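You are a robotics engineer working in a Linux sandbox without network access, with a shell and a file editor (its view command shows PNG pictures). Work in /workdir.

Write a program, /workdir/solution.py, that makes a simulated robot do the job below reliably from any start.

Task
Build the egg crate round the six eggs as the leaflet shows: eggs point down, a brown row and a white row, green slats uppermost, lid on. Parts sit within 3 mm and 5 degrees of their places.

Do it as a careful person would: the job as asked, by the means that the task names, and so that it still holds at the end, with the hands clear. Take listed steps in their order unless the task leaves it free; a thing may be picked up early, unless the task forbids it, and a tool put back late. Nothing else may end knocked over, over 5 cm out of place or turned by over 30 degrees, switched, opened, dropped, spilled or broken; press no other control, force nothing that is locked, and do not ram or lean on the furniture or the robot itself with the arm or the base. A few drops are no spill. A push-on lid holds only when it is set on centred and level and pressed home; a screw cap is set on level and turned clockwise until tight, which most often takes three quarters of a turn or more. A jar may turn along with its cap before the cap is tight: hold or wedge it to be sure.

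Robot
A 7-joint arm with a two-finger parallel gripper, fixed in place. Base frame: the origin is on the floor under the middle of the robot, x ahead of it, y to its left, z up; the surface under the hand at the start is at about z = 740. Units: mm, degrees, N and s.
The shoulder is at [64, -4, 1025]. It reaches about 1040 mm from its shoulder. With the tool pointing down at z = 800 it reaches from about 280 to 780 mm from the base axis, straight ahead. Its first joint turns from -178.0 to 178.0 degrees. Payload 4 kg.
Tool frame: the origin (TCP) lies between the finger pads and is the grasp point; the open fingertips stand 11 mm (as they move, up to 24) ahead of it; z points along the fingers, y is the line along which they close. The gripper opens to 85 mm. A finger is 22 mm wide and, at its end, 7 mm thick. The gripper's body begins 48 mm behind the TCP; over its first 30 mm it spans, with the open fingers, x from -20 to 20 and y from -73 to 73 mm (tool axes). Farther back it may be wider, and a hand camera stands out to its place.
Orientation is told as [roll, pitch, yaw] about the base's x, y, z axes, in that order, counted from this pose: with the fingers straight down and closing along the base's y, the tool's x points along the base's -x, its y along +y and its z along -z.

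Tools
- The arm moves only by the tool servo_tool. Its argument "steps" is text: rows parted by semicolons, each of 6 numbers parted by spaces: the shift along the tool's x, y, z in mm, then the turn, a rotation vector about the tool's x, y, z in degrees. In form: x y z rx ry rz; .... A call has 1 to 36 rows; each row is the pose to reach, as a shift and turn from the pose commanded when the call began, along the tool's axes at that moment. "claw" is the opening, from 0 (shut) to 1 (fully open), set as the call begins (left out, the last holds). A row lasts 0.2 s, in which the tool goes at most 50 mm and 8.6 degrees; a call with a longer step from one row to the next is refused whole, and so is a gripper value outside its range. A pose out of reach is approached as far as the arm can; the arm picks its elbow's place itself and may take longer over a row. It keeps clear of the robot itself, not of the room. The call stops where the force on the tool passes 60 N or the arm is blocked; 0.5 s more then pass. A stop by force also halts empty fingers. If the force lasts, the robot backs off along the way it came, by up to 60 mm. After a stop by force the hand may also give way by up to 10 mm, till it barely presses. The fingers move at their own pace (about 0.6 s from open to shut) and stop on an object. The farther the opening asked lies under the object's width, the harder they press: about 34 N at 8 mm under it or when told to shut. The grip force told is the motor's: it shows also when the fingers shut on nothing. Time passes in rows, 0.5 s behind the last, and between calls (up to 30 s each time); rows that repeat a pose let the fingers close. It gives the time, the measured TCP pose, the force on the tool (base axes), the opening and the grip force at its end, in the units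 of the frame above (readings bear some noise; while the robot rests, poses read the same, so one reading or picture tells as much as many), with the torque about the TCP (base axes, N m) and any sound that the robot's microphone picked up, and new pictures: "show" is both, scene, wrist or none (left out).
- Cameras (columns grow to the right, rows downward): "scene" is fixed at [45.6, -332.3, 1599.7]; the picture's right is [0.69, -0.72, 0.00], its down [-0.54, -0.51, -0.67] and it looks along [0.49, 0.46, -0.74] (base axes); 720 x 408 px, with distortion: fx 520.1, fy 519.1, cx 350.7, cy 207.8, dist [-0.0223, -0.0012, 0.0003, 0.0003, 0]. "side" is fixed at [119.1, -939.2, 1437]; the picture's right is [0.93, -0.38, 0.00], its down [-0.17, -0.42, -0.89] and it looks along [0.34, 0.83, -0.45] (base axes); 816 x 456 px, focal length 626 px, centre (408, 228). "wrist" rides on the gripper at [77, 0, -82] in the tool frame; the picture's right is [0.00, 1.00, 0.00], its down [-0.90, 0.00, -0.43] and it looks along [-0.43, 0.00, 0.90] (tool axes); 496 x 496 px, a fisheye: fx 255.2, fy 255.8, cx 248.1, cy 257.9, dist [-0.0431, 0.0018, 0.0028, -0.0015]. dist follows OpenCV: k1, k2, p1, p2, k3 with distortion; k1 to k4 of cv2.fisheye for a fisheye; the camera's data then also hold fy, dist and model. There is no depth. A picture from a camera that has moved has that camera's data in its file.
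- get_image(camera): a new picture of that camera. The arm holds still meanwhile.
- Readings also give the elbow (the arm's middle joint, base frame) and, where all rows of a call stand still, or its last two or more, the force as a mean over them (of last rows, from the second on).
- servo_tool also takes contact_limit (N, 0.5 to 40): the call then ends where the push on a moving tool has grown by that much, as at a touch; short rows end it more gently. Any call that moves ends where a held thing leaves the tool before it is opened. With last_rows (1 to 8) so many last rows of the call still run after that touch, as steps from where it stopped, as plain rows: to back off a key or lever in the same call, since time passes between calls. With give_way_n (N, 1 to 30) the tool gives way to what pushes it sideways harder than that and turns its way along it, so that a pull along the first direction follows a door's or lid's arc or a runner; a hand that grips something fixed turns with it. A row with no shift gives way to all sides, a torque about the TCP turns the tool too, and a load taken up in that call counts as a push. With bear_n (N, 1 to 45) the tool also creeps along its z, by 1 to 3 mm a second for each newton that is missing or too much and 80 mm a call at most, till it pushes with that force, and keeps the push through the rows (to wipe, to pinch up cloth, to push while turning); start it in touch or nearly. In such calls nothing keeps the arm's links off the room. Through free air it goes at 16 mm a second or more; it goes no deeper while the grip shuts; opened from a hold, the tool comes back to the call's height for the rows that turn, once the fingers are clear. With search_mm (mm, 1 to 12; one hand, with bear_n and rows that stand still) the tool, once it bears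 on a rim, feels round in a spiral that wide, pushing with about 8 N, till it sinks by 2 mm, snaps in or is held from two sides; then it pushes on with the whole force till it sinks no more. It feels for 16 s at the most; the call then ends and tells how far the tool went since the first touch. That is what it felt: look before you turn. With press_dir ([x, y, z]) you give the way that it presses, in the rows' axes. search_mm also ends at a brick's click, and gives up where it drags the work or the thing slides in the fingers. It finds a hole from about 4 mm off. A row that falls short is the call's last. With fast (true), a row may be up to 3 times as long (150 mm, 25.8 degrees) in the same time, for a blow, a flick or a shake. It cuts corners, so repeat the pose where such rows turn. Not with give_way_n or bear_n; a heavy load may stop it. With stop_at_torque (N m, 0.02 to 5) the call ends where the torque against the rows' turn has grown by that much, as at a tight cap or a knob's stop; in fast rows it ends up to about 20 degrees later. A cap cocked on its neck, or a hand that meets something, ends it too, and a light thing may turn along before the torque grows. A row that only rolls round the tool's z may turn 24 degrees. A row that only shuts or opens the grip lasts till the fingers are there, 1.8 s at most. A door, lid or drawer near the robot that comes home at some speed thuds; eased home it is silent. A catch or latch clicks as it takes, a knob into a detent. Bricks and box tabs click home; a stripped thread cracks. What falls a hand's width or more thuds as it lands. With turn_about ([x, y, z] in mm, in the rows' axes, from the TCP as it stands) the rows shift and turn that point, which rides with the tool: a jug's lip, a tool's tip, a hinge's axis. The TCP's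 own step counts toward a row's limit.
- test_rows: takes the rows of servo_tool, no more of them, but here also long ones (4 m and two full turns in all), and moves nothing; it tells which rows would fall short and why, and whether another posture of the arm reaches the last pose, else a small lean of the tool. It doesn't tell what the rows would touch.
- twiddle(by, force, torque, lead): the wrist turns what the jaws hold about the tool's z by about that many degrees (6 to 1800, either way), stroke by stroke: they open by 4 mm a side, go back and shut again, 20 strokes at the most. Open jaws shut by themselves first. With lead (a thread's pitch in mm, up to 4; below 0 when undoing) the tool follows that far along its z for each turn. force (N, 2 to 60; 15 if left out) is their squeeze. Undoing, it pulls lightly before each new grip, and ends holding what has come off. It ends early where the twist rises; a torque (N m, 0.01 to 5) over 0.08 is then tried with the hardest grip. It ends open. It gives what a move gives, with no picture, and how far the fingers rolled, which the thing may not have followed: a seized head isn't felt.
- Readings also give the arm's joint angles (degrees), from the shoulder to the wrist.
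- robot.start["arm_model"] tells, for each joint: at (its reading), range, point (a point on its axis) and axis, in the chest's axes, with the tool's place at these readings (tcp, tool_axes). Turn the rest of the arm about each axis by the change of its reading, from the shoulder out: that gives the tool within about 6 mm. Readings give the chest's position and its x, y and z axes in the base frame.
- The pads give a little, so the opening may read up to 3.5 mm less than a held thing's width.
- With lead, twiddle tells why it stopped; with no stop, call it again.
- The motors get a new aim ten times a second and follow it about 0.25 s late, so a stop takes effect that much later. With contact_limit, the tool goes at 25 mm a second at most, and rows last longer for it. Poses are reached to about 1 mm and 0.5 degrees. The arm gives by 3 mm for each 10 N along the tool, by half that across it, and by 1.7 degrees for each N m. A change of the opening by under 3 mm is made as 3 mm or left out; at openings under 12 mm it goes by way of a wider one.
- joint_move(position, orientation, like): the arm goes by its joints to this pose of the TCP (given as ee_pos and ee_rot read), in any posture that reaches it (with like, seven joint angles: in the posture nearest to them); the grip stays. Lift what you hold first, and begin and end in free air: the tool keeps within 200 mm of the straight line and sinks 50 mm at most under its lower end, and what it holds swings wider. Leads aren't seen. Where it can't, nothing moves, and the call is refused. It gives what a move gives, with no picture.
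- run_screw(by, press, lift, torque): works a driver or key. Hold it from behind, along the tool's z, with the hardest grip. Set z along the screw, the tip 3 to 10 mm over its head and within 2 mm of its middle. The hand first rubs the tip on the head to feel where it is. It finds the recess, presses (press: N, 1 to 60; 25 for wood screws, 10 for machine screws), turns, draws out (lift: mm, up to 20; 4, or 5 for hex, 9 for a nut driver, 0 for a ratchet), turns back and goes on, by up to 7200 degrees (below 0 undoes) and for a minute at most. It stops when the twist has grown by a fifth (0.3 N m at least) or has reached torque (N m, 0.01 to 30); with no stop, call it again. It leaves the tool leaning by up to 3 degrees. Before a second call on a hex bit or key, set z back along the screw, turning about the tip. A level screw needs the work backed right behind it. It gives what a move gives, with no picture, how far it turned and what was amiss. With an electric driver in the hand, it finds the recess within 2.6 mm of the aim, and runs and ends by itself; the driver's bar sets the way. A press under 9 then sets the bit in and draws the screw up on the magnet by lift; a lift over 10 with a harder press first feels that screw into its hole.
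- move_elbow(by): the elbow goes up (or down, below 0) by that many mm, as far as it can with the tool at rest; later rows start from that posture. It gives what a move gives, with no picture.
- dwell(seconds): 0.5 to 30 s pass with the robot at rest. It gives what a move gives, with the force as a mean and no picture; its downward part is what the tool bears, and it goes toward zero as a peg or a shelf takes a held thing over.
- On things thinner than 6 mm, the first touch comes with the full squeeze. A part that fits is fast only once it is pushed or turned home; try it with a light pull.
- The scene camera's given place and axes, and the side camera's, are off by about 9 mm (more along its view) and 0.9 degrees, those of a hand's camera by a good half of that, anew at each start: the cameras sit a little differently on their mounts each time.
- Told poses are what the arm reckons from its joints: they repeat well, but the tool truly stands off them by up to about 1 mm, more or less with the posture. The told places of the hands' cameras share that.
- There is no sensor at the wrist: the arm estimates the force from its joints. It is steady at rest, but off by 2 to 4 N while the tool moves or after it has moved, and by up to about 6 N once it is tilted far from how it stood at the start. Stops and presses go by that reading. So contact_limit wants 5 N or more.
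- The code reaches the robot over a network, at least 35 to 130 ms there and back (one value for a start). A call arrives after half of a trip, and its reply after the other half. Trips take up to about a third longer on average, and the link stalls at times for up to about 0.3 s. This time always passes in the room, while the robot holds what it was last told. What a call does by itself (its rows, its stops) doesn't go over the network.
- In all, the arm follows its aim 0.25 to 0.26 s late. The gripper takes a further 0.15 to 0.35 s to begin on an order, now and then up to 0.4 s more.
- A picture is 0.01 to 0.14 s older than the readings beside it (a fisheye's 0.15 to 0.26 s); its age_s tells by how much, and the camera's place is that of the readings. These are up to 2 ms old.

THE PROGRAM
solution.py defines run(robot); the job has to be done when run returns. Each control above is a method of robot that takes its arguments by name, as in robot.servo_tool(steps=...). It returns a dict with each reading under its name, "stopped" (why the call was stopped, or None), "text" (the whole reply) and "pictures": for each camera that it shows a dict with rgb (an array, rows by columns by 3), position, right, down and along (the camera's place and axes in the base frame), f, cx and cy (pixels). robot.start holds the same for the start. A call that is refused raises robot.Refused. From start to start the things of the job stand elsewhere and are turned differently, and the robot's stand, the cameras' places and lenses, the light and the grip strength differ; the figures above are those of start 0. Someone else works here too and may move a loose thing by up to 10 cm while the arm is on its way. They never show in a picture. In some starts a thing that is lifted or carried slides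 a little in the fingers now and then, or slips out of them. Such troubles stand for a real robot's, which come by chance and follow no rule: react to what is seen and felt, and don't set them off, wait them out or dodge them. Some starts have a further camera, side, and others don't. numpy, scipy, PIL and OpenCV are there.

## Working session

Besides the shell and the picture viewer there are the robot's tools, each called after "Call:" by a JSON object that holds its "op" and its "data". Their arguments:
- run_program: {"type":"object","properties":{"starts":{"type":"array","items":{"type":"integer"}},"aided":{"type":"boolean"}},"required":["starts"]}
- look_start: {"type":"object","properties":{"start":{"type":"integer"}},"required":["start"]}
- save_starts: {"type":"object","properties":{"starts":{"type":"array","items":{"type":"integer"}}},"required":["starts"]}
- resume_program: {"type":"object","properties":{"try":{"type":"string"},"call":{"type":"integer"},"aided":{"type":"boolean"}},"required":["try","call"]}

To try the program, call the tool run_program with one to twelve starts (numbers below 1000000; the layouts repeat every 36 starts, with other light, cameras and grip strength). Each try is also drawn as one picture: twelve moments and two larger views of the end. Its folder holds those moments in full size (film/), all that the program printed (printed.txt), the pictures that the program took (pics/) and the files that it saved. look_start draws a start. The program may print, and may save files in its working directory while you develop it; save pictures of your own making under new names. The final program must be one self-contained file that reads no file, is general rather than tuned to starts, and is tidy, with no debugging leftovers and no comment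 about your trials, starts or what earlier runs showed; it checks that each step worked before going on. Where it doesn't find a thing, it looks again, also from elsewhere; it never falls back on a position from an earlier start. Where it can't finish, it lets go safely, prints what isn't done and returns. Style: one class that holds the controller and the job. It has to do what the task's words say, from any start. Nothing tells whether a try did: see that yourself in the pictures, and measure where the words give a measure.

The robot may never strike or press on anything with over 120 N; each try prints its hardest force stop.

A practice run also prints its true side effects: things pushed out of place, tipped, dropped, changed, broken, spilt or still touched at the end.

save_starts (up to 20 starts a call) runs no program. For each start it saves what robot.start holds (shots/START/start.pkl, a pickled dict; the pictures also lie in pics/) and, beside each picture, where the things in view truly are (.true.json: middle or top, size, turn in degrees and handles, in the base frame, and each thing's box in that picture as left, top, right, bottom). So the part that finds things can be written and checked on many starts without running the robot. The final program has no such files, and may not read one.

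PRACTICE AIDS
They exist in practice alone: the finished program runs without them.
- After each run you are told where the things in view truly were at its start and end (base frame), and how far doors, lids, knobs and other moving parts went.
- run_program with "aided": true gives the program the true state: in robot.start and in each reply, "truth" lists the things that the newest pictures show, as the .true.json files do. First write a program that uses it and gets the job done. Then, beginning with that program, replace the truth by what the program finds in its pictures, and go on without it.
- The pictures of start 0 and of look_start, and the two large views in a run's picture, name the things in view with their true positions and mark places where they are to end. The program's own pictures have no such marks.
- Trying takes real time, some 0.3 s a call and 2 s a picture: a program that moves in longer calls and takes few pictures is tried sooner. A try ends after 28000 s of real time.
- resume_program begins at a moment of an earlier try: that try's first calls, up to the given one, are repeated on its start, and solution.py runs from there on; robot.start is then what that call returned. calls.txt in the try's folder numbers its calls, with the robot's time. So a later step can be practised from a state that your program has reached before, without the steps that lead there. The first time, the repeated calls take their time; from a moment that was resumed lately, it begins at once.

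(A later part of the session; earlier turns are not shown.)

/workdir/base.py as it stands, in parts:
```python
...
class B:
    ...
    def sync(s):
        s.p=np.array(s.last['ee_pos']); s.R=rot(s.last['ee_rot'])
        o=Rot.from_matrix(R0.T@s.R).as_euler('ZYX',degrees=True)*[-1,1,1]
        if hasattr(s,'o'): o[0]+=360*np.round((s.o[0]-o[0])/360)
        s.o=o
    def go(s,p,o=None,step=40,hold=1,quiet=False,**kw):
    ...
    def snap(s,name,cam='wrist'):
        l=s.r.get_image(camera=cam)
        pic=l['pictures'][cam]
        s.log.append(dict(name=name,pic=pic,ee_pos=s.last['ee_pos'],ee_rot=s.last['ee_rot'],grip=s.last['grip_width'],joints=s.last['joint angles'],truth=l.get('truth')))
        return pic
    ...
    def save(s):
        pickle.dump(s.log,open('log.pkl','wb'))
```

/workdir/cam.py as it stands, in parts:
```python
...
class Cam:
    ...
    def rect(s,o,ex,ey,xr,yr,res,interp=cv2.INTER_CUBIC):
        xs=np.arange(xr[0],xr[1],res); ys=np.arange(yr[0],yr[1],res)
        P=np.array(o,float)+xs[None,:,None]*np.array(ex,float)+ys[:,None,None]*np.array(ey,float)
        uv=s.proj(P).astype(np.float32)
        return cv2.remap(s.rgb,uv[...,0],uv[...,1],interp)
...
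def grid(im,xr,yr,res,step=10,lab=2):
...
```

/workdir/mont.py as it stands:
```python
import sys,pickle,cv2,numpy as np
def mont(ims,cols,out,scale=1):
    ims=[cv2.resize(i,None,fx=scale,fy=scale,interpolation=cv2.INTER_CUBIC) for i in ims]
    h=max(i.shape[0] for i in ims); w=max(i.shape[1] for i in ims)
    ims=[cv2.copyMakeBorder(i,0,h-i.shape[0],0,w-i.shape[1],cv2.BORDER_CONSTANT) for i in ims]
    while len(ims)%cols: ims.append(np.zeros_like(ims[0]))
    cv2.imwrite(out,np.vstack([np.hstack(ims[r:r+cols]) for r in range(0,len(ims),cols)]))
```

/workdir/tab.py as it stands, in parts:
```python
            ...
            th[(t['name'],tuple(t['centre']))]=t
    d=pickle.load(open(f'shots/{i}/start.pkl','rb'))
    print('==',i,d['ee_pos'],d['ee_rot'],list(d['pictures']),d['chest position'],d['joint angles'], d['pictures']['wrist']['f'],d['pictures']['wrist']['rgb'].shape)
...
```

View /workdir/v/a.png

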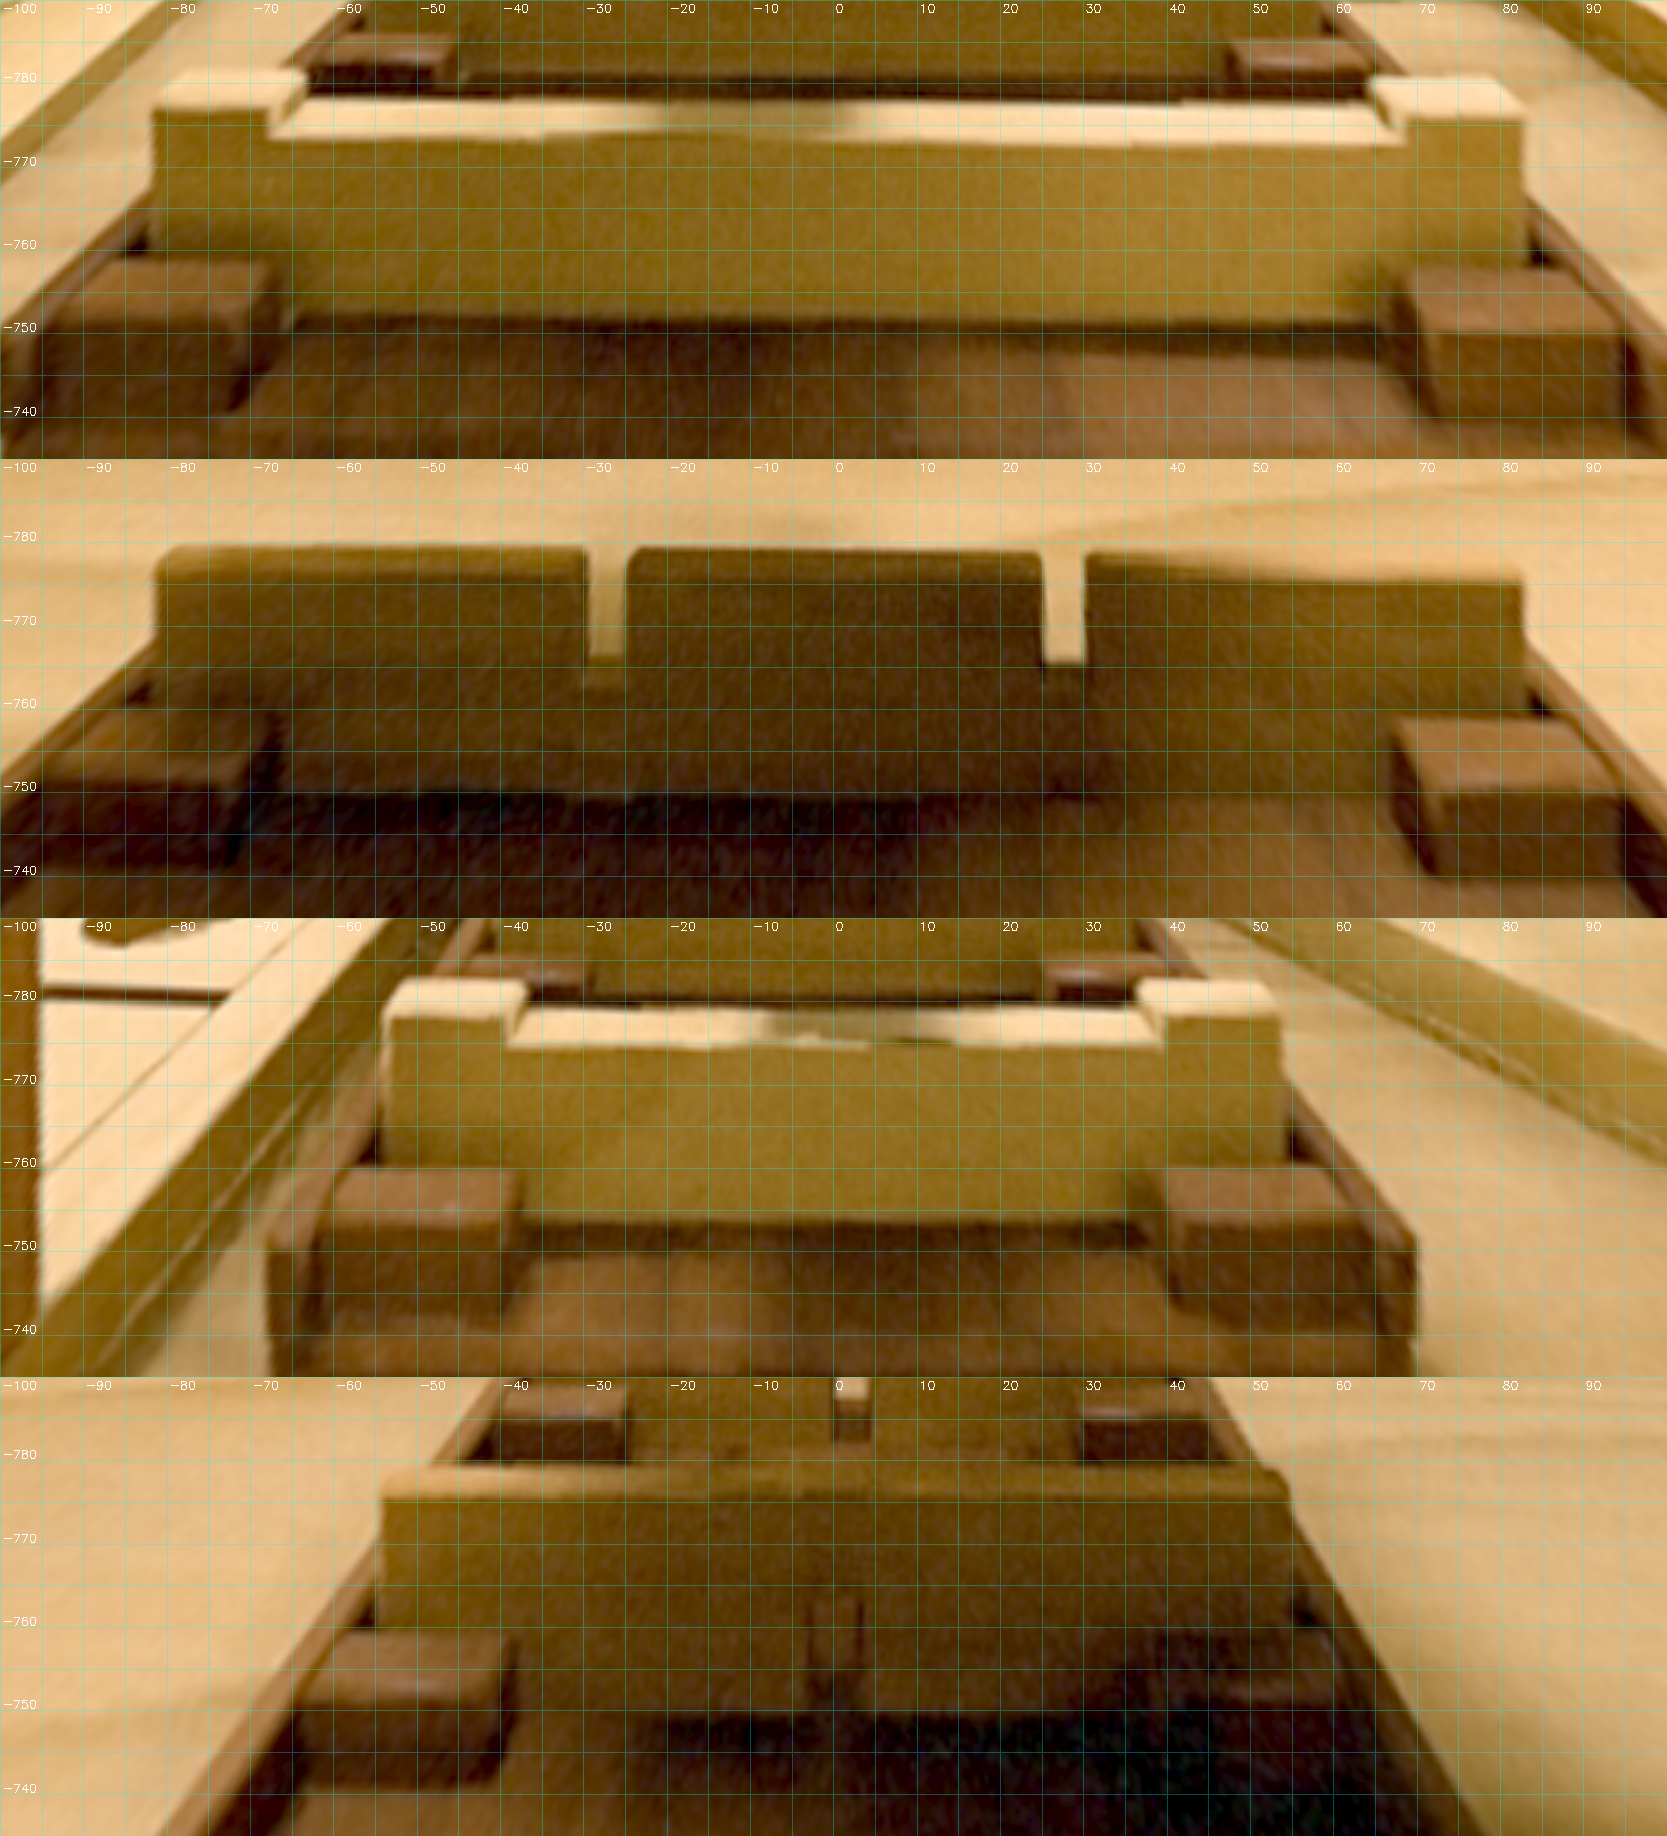

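View /workdir/v/b.png

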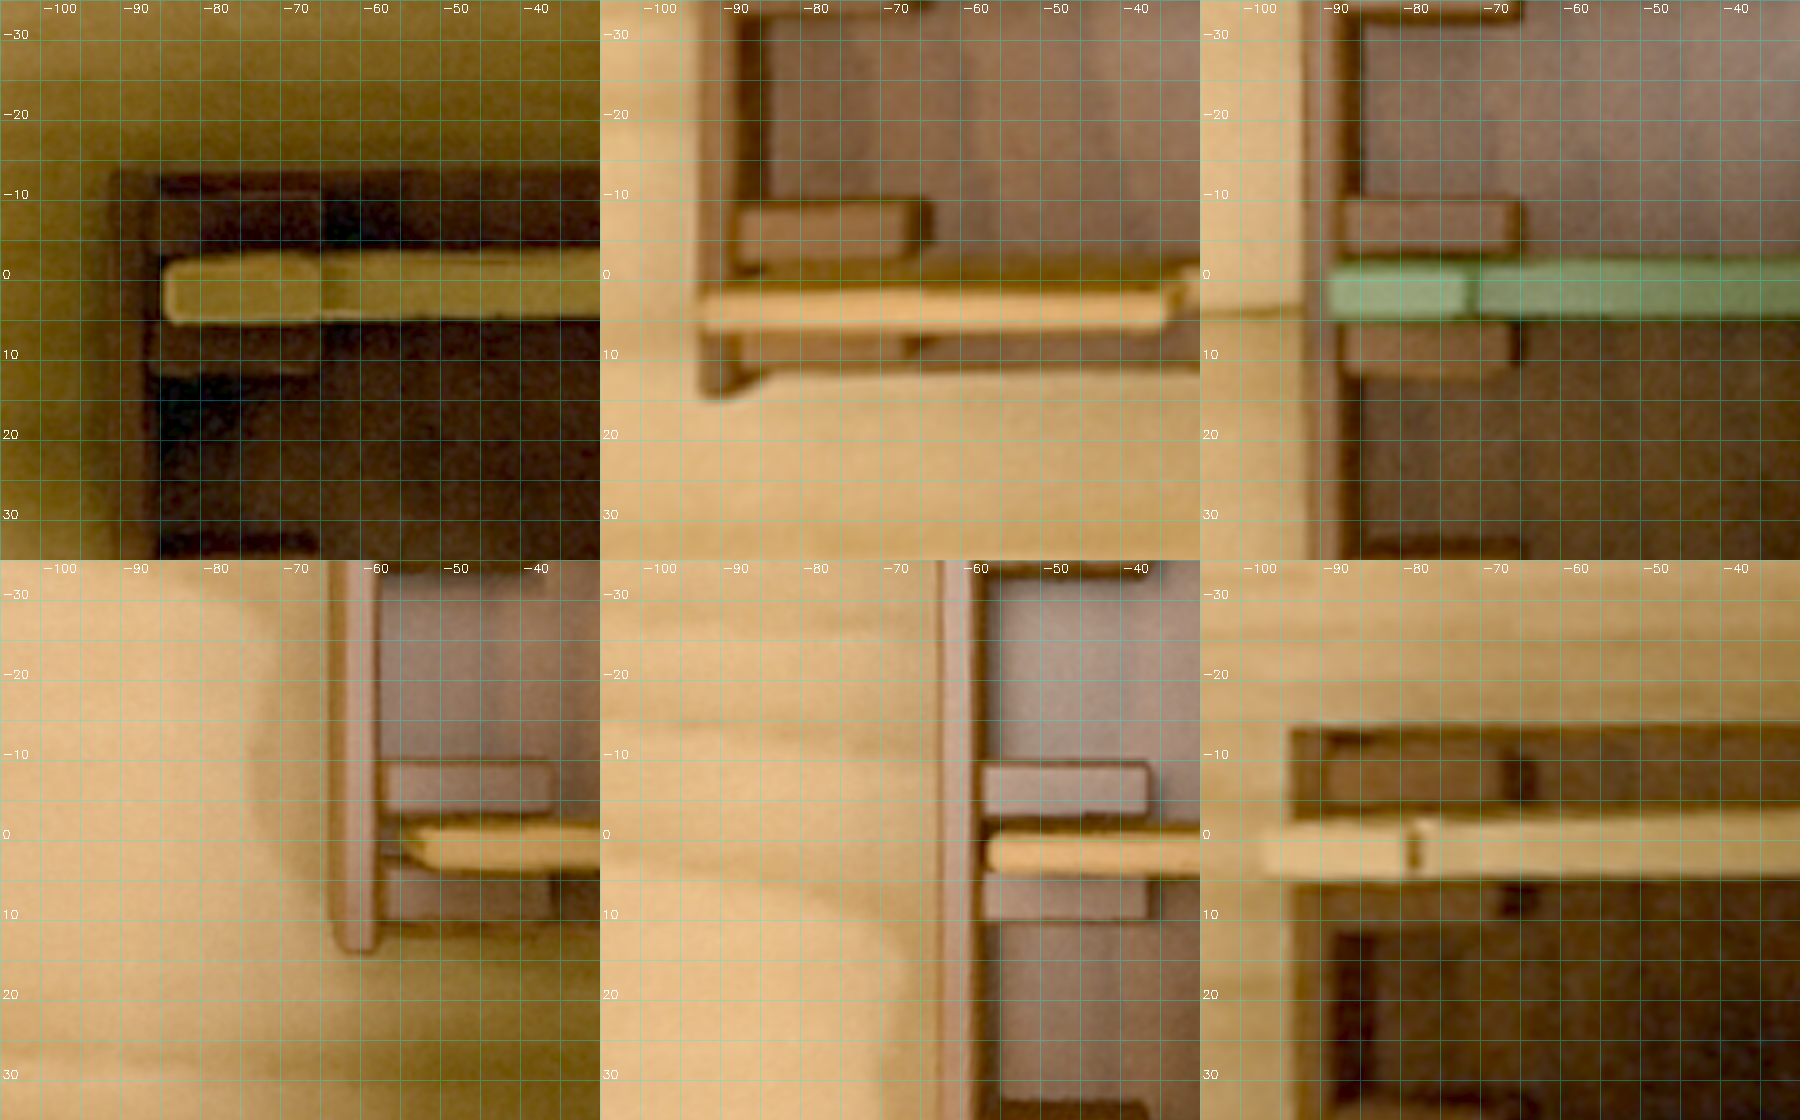

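```bash
cd /workdir; cat > r3.py <<'E'
from cam import *
L=pickle.load(open('runs/005_start0/log.pkl','rb'))
x=np.load('cal0b.npy'); C=[Cam(l['pic'],x[:6]) for i,l in enumerate(L)]
ims=[]
for i,z in ((33,746),(34,746),(36,746),(35,746),(34,766),(36,766)):
    xr,yr=(480,720),(580,780)
    ims.append(grid(C[i].rect([0,0,z],[1,0,0],[0,1,0],xr,yr,0.35),xr,yr,0.35,10,2))
mont(ims,2,'v/a.png')
E
python3 r3.py
```

```text
(no output)
```

View /workdir/v/a.png

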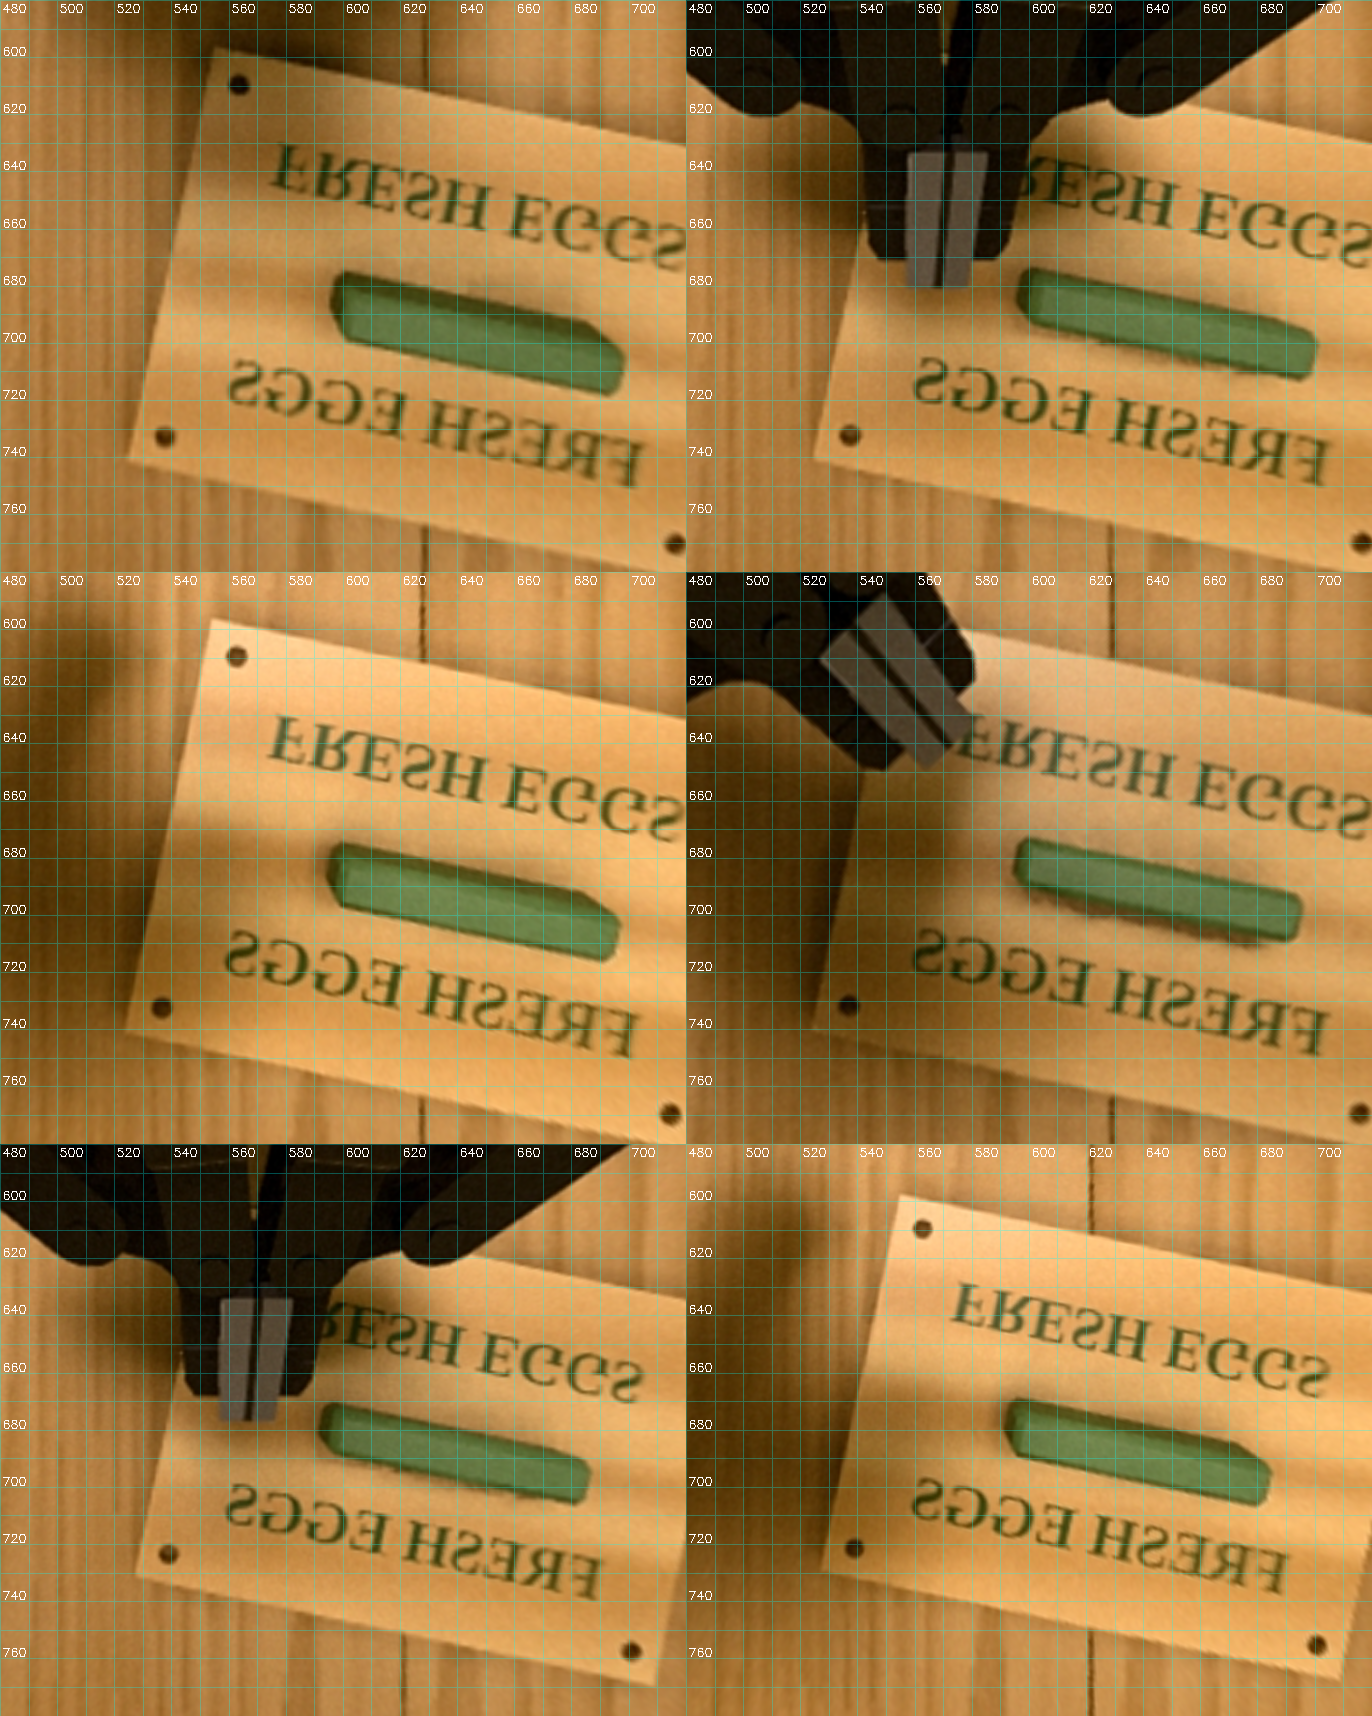

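```bash
cd /workdir; cat > r4.py <<'E'
from cam import *
ims=[]
for i in range(24):
    d=pickle.load(open(f'shots/{i}/start.pkl','rb'))
    xr,yr=(200,1100),(-450,900)
    c=Cam(d['pictures']['scene'])
    im=c.rect([0,0,750],[0,-1,0],[-1,0,0],(-yr[1],-yr[0]),(-xr[1],-xr[0]),3.0)
    im=grid(im,(-yr[1],-yr[0]),(-xr[1],-xr[0]),3.0,100,2); cv2.putText(im,str(i),(400,290),0,0.8,(0,255,255),2)
    ims.append(im)
mont(ims,4,'v/a.png')
E
python3 r4.py
```

```text
(no output)
```

View /workdir/v/a.png

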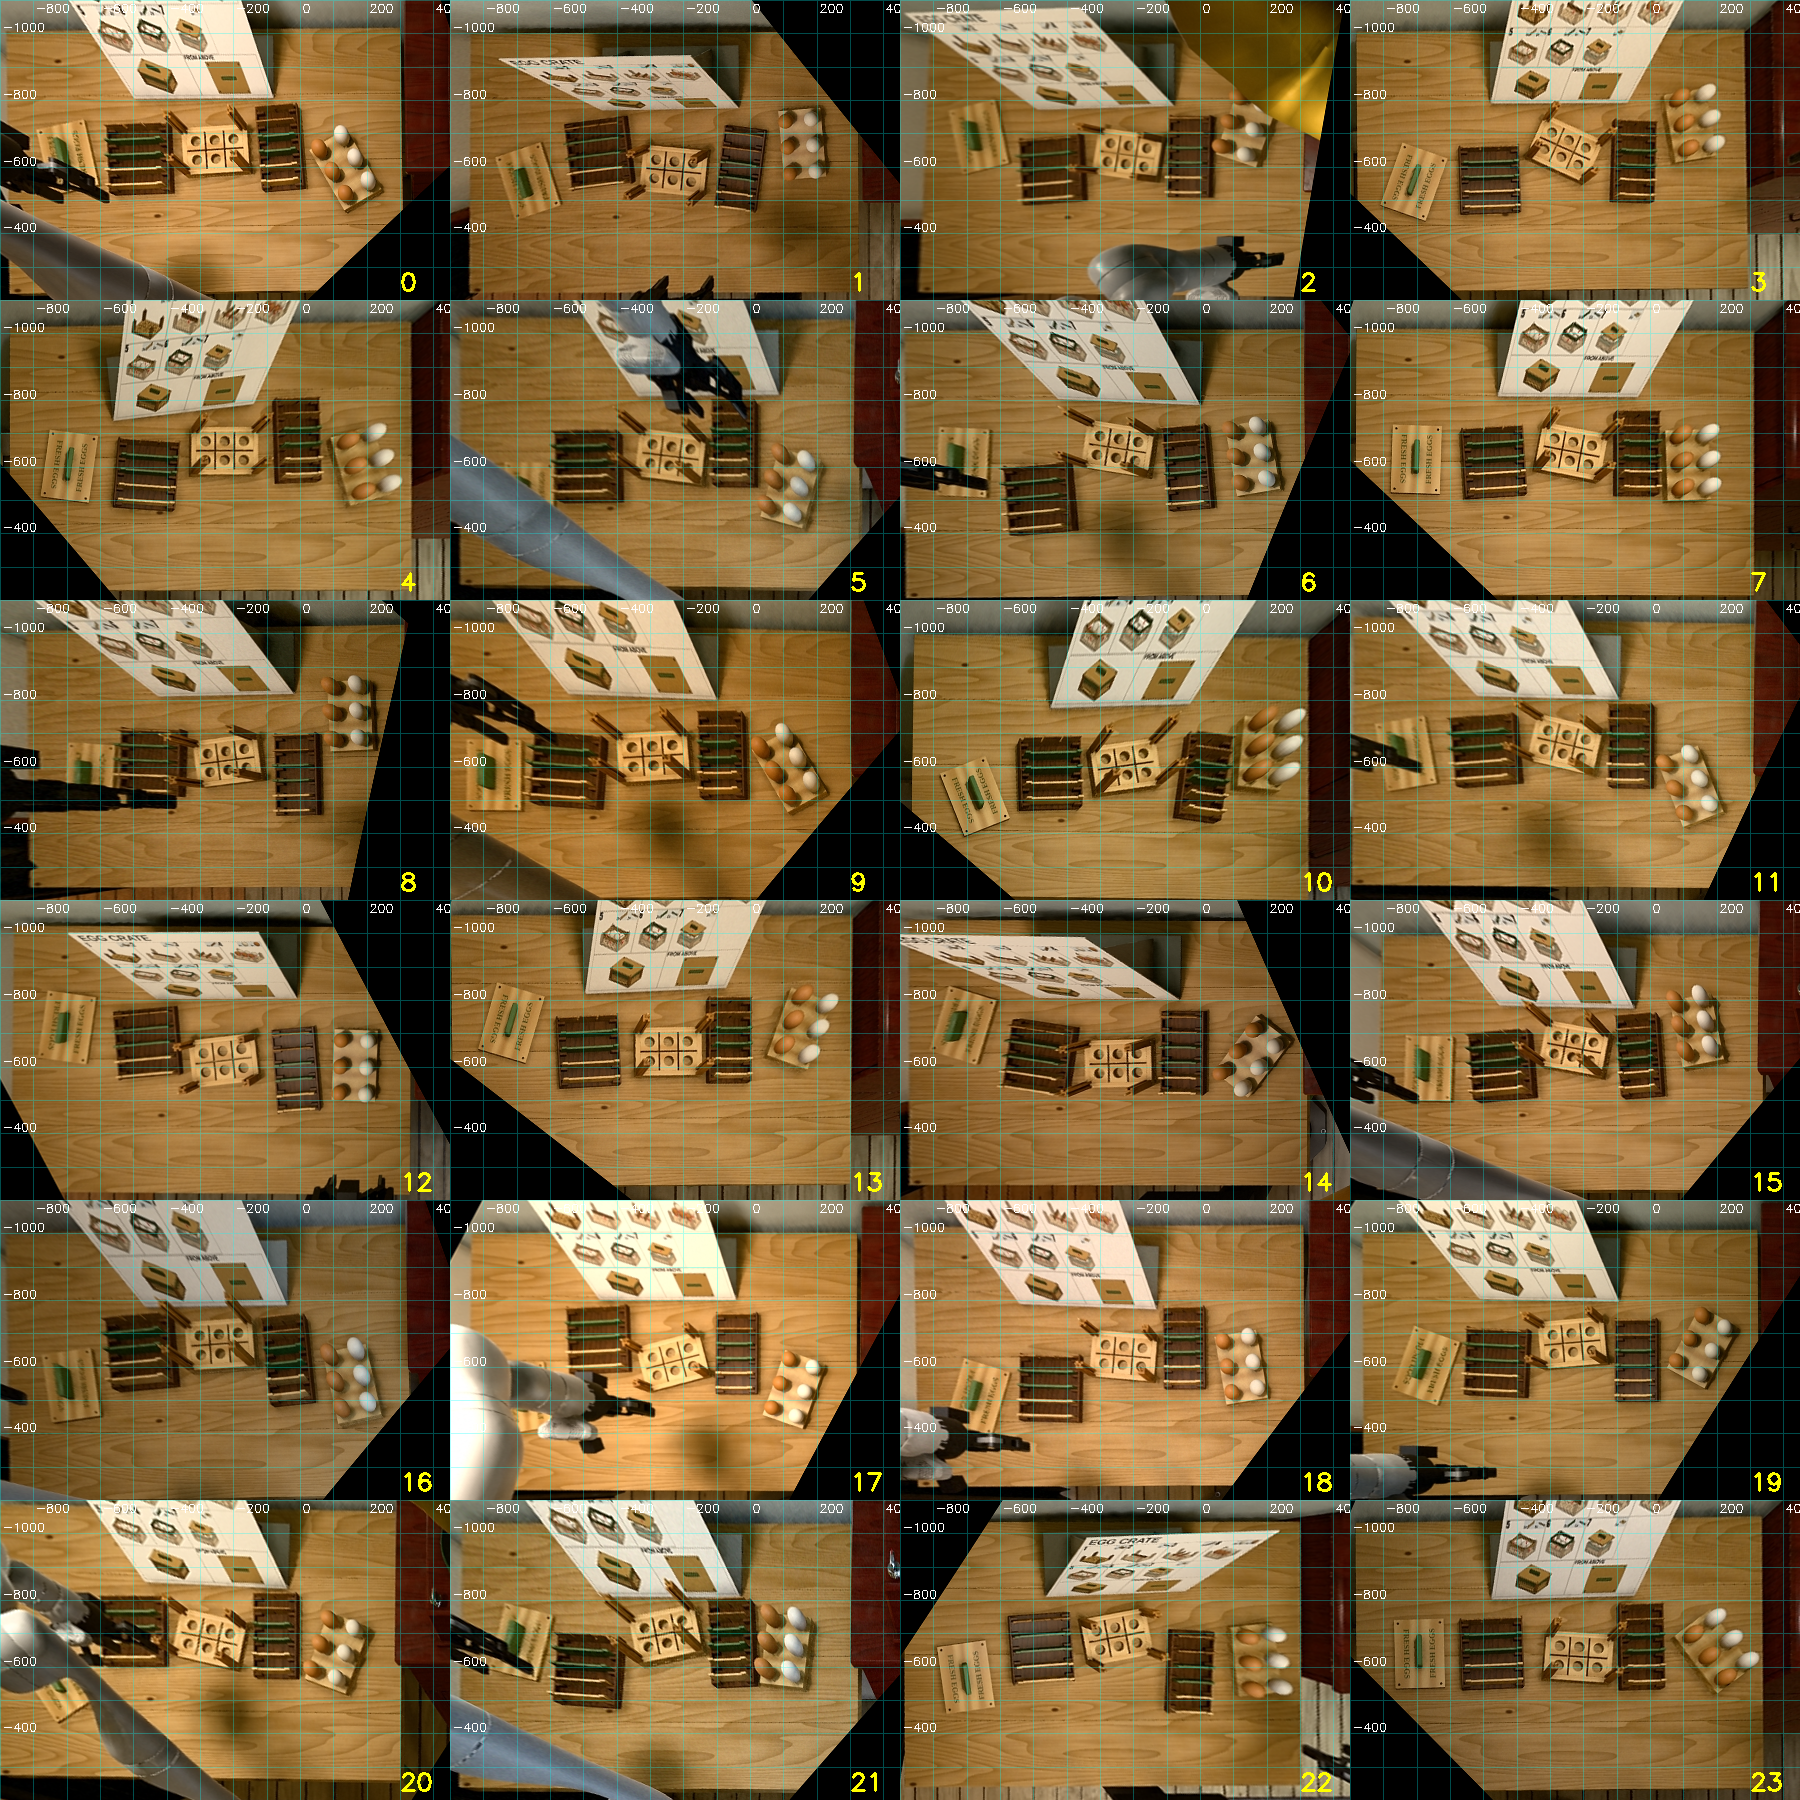

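```bash
cd /workdir; cat base.py > solution.py; cat >> solution.py <<'E'
def run(robot):
    b=B(robot); D=[]
    p=np.array([420,237,860.])
    b.go(p,[-90,0,0],hold=2,claw=0)
    def rec(tag):
        l=b.last; D.append((tag,b.p.copy(),l['ee_pos'],l['ee_rot'],l['joint angles'],l['ft_force']))
    for ax in range(3):
        for k in list(range(0,30))+list(range(30,0,-2)):
            q=p.copy(); q[ax]+=0.15*k; b.go(q,hold=0,quiet=True); rec(ax)
    b.go(p+[5,5,5],hold=0)
    for k in range(4):
        b.last=robot.dwell(seconds=1); print(b.last['ee_pos'],b.last['ee_rot'],b.last['ft_force'],b.last['joint angles'])
    pickle.dump(D,open('D.pkl','wb'))
    b.go([420,237,775],hold=1)
    l=b.go([420,237,755],step=2,hold=0,contact_limit=6); print(l['text'])
    for k in range(3):
        l=robot.servo_tool(steps='0 0 0 0 0 0;0 0 0 0 0 0'); print(l['ee_pos'],l['ft_force'])
    l=robot.servo_tool(steps='0 0 -10 0 0 0;0 0 -10 0 0 0'); print(l['ee_pos'],l['ft_force']); b.last=l; b.sync()
    for z in np.arange(767,760,-0.7): b.go([420,237,z],[-90,0,0],hold=2)
    b.go([420,237,800],hold=2)
    for w in (85,60,43,30,16,12,9,6,4,10,0):
        b.go([420,237,800],hold=5,claw=w/85); b.snap('w%d'%w)
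    b.save()
E
```

```text
(no output)
```

Call:
{"op": "run_program", "data": {"starts": [0], "aided": true}}

```text
start 0: the program ran to its end; ended at 155 s after 180 calls; force stops 0; side effects: none; picture: runs/006_start0/film.png
truly, at the start (base frame, mm): egg crate frame middle [651.0, 237.0, 786.0], turned -87.0 degrees; long slat middle [541.0, 463.0, 763.0], turned -88.0 degrees; short slat middle [548.0, 38.0, 763.0], turned -86.0 degrees; long slat middle [585.0, 464.0, 763.0], turned -88.0 degrees; short slat middle [592.0, 41.0, 763.0], turned -86.0 degrees; long slat middle [629.0, 465.0, 763.0], turned -88.0 degrees; short slat middle [636.0, 44.0, 763.0], turned -86.0 degrees; long slat middle [673.0, 467.0, 763.0], turned -88.0 degrees; short slat middle [680.0, 47.0, 763.0], turned -86.0 degrees; long divider middle [716.0, 468.0, 762.0], turned -88.0 degrees; cross divider middle [724.0, 51.0, 762.0], turned -86.0 degrees; cross divider middle [768.0, 54.0, 762.0], turned -86.0 degrees; brown egg middle [502.0, -154.0, 776.0], turned -61.0 degrees; brown egg middle [568.0, -117.0, 776.0], turned -61.0 degrees; brown egg middle [635.0, -80.0, 776.0], turned -61.0 degrees; white egg middle [540.0, -221.0, 776.0], turned -61.0 degrees
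truly, at the end (base frame, mm): egg crate frame middle [651.0, 237.0, 786.0], turned -87.0 degrees; long slat middle [541.0, 463.0, 763.0], turned -88.0 degrees; short slat middle [548.0, 38.0, 763.0], turned -86.0 degrees; long slat middle [585.0, 464.0, 763.0], turned -88.0 degrees; short slat middle [592.0, 41.0, 763.0], turned -86.0 degrees; long slat middle [629.0, 465.0, 763.0], turned -88.0 degrees; short slat middle [636.0, 44.0, 763.0], turned -86.0 degrees; long slat middle [673.0, 467.0, 763.0], turned -88.0 degrees; short slat middle [680.0, 47.0, 763.0], turned -86.0 degrees; long divider middle [716.0, 468.0, 762.0], turned -88.0 degrees; cross divider middle [724.0, 51.0, 762.0], turned -86.0 degrees; cross divider middle [768.0, 54.0, 762.0], turned -86.0 degrees; brown egg middle [502.0, -154.0, 776.0], turned -61.0 degrees; brown egg middle [568.0, -117.0, 776.0], turned -61.0 degrees; brown egg middle [635.0, -80.0, 776.0], turned -61.0 degrees; white egg middle [540.0, -221.0, 776.0], turned -61.0 degrees
0.1 0.2 1.6] [0.1 0.1 0.1] F [-0.9, 0.0, 4.9] T [0.0, -0.09, 0.27] w 0.0 27.3 None [ 40  41  10 110 -13  31  69]
go [420.  237.  761.4] [-90.   0.   0.] t 128.8 err [0.1 0.2 2.3] [0.1 0.1 0.1] F [-1.1, -0.2, 7.2] T [-0.01, -0.03, 0.24] w 0.0 27.1 None [ 40  41  10 110 -13  31  69]
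go [420.  237.  760.7] [-90.   0.   0.] t 130.0 err [0.1 0.2 3. ] [0.1 0.1 0.1] F [-1.2, -0.2, 7.0] T [-0.02, -0.06, 0.26] w 0.0 27.3 None [ 40  41  10 110 -13  31  69]
go [420. 237. 800.] [-90.   0.   0.] t 131.1 err [ 0.3  0.5 -0.6] [0.1 0.1 0.1] F [-1.4, 0.7, -0.4] T [-0.16, -0.09, 0.1] w 0.0 27.5 None [ 41  36  11 108 -11  36  67]
go [420. 237. 800.] [-90.   0.   0.] t 133.7 err [-0.2  0.   0.3] [-0.1 -0.1  0. ] F [-1.3, 0.1, 0.5] T [-0.2, -0.15, 0.16] w 85.2 0.1 None [ 41  36  11 109 -11  36  67]
go [420. 237. 800.] [-90.   0.   0.] t 135.9 err [-0.2  0.   0.3] [-0.1 -0.1  0. ] F [-1.1, -0.1, 0.3] T [-0.18, -0.11, 0.16] w 60.4 0.0 None [ 41  36  11 109 -11  36  67]
go [420. 237. 800.] [-90.   0.   0.] t 138.1 err [-0.2  0.   0.3] [-0.1 -0.1  0. ] F [-1.2, -0.1, 0.4] T [-0.18, -0.13, 0.15] w 43.2 0.0 None [ 41  36  11 109 -11  36  67]
go [420. 237. 800.] [-90.   0.   0.] t 140.3 err [-0.2  0.   0.3] [-0.1 -0.1  0. ] F [-1.2, 0.0, 0.1] T [-0.19, -0.13, 0.16] w 30.4 0.0 None [ 41  36  11 109 -11  36  67]
go [420. 237. 800.] [-90.   0.   0.] t 142.5 err [-0.2  0.   0.3] [-0.1 -0.1  0. ] F [-1.1, 0.1, 0.2] T [-0.21, -0.12, 0.17] w 16.4 0.1 None [ 41  36  11 109 -11  36  67]
go [420. 237. 800.] [-90.   0.   0.] t 144.7 err [-0.1  0.   0.3] [-0.1 -0.1  0. ] F [-1.2, 0.0, 0.4] T [-0.22, -0.13, 0.15] w 12.4 0.2 None [ 41  36  11 109 -11  36  67]
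go [420. 237. 800.] [-90.   0.   0.] t 146.5 err [-0.2  0.   0.3] [-0.1 -0.1  0. ] F [-1.3, -0.2, 0.2] T [-0.16, -0.13, 0.16] w 8.8 0.1 None [ 41  36  11 109 -11  36  67]
go [420. 237. 800.] [-90.   0.   0.] t 148.3 err [-0.2  0.   0.3] [-0.1 -0.1  0. ] F [-1.3, -0.3, 0.1] T [-0.13, -0.15, 0.16] w 6.0 0.0 None [ 41  36  11 109 -11  36  67]
go [420. 237. 800.] [-90.   0.   0.] t 150.1 err [-0.2  0.   0.3] [-0.1 -0.1  0. ] F [-1.0, 0.0, 0.1] T [-0.2, -0.13, 0.17] w 4.0 0.0 None [ 41  36  11 109 -11  36  67]
go [420. 237. 800.] [-90.   0.   0.] t 152.3 err [-0.2  0.   0.3] [-0.1 -0.1  0. ] F [-1.3, 0.0, 0.1] T [-0.18, -0.16, 0.14] w 10.0 0.0 None [ 41  36  11 109 -11  36  67]
go [420. 237. 800.] [-90.   0.   0.] t 154.5 err [-0.2  0.   0.3] [-0.1 -0.1  0. ] F [-1.1, -0.2, 0.2] T [-0.18, -0.14, 0.14] w 0.0 27.3 None [ 41  36  11 109 -11  36  67]
```

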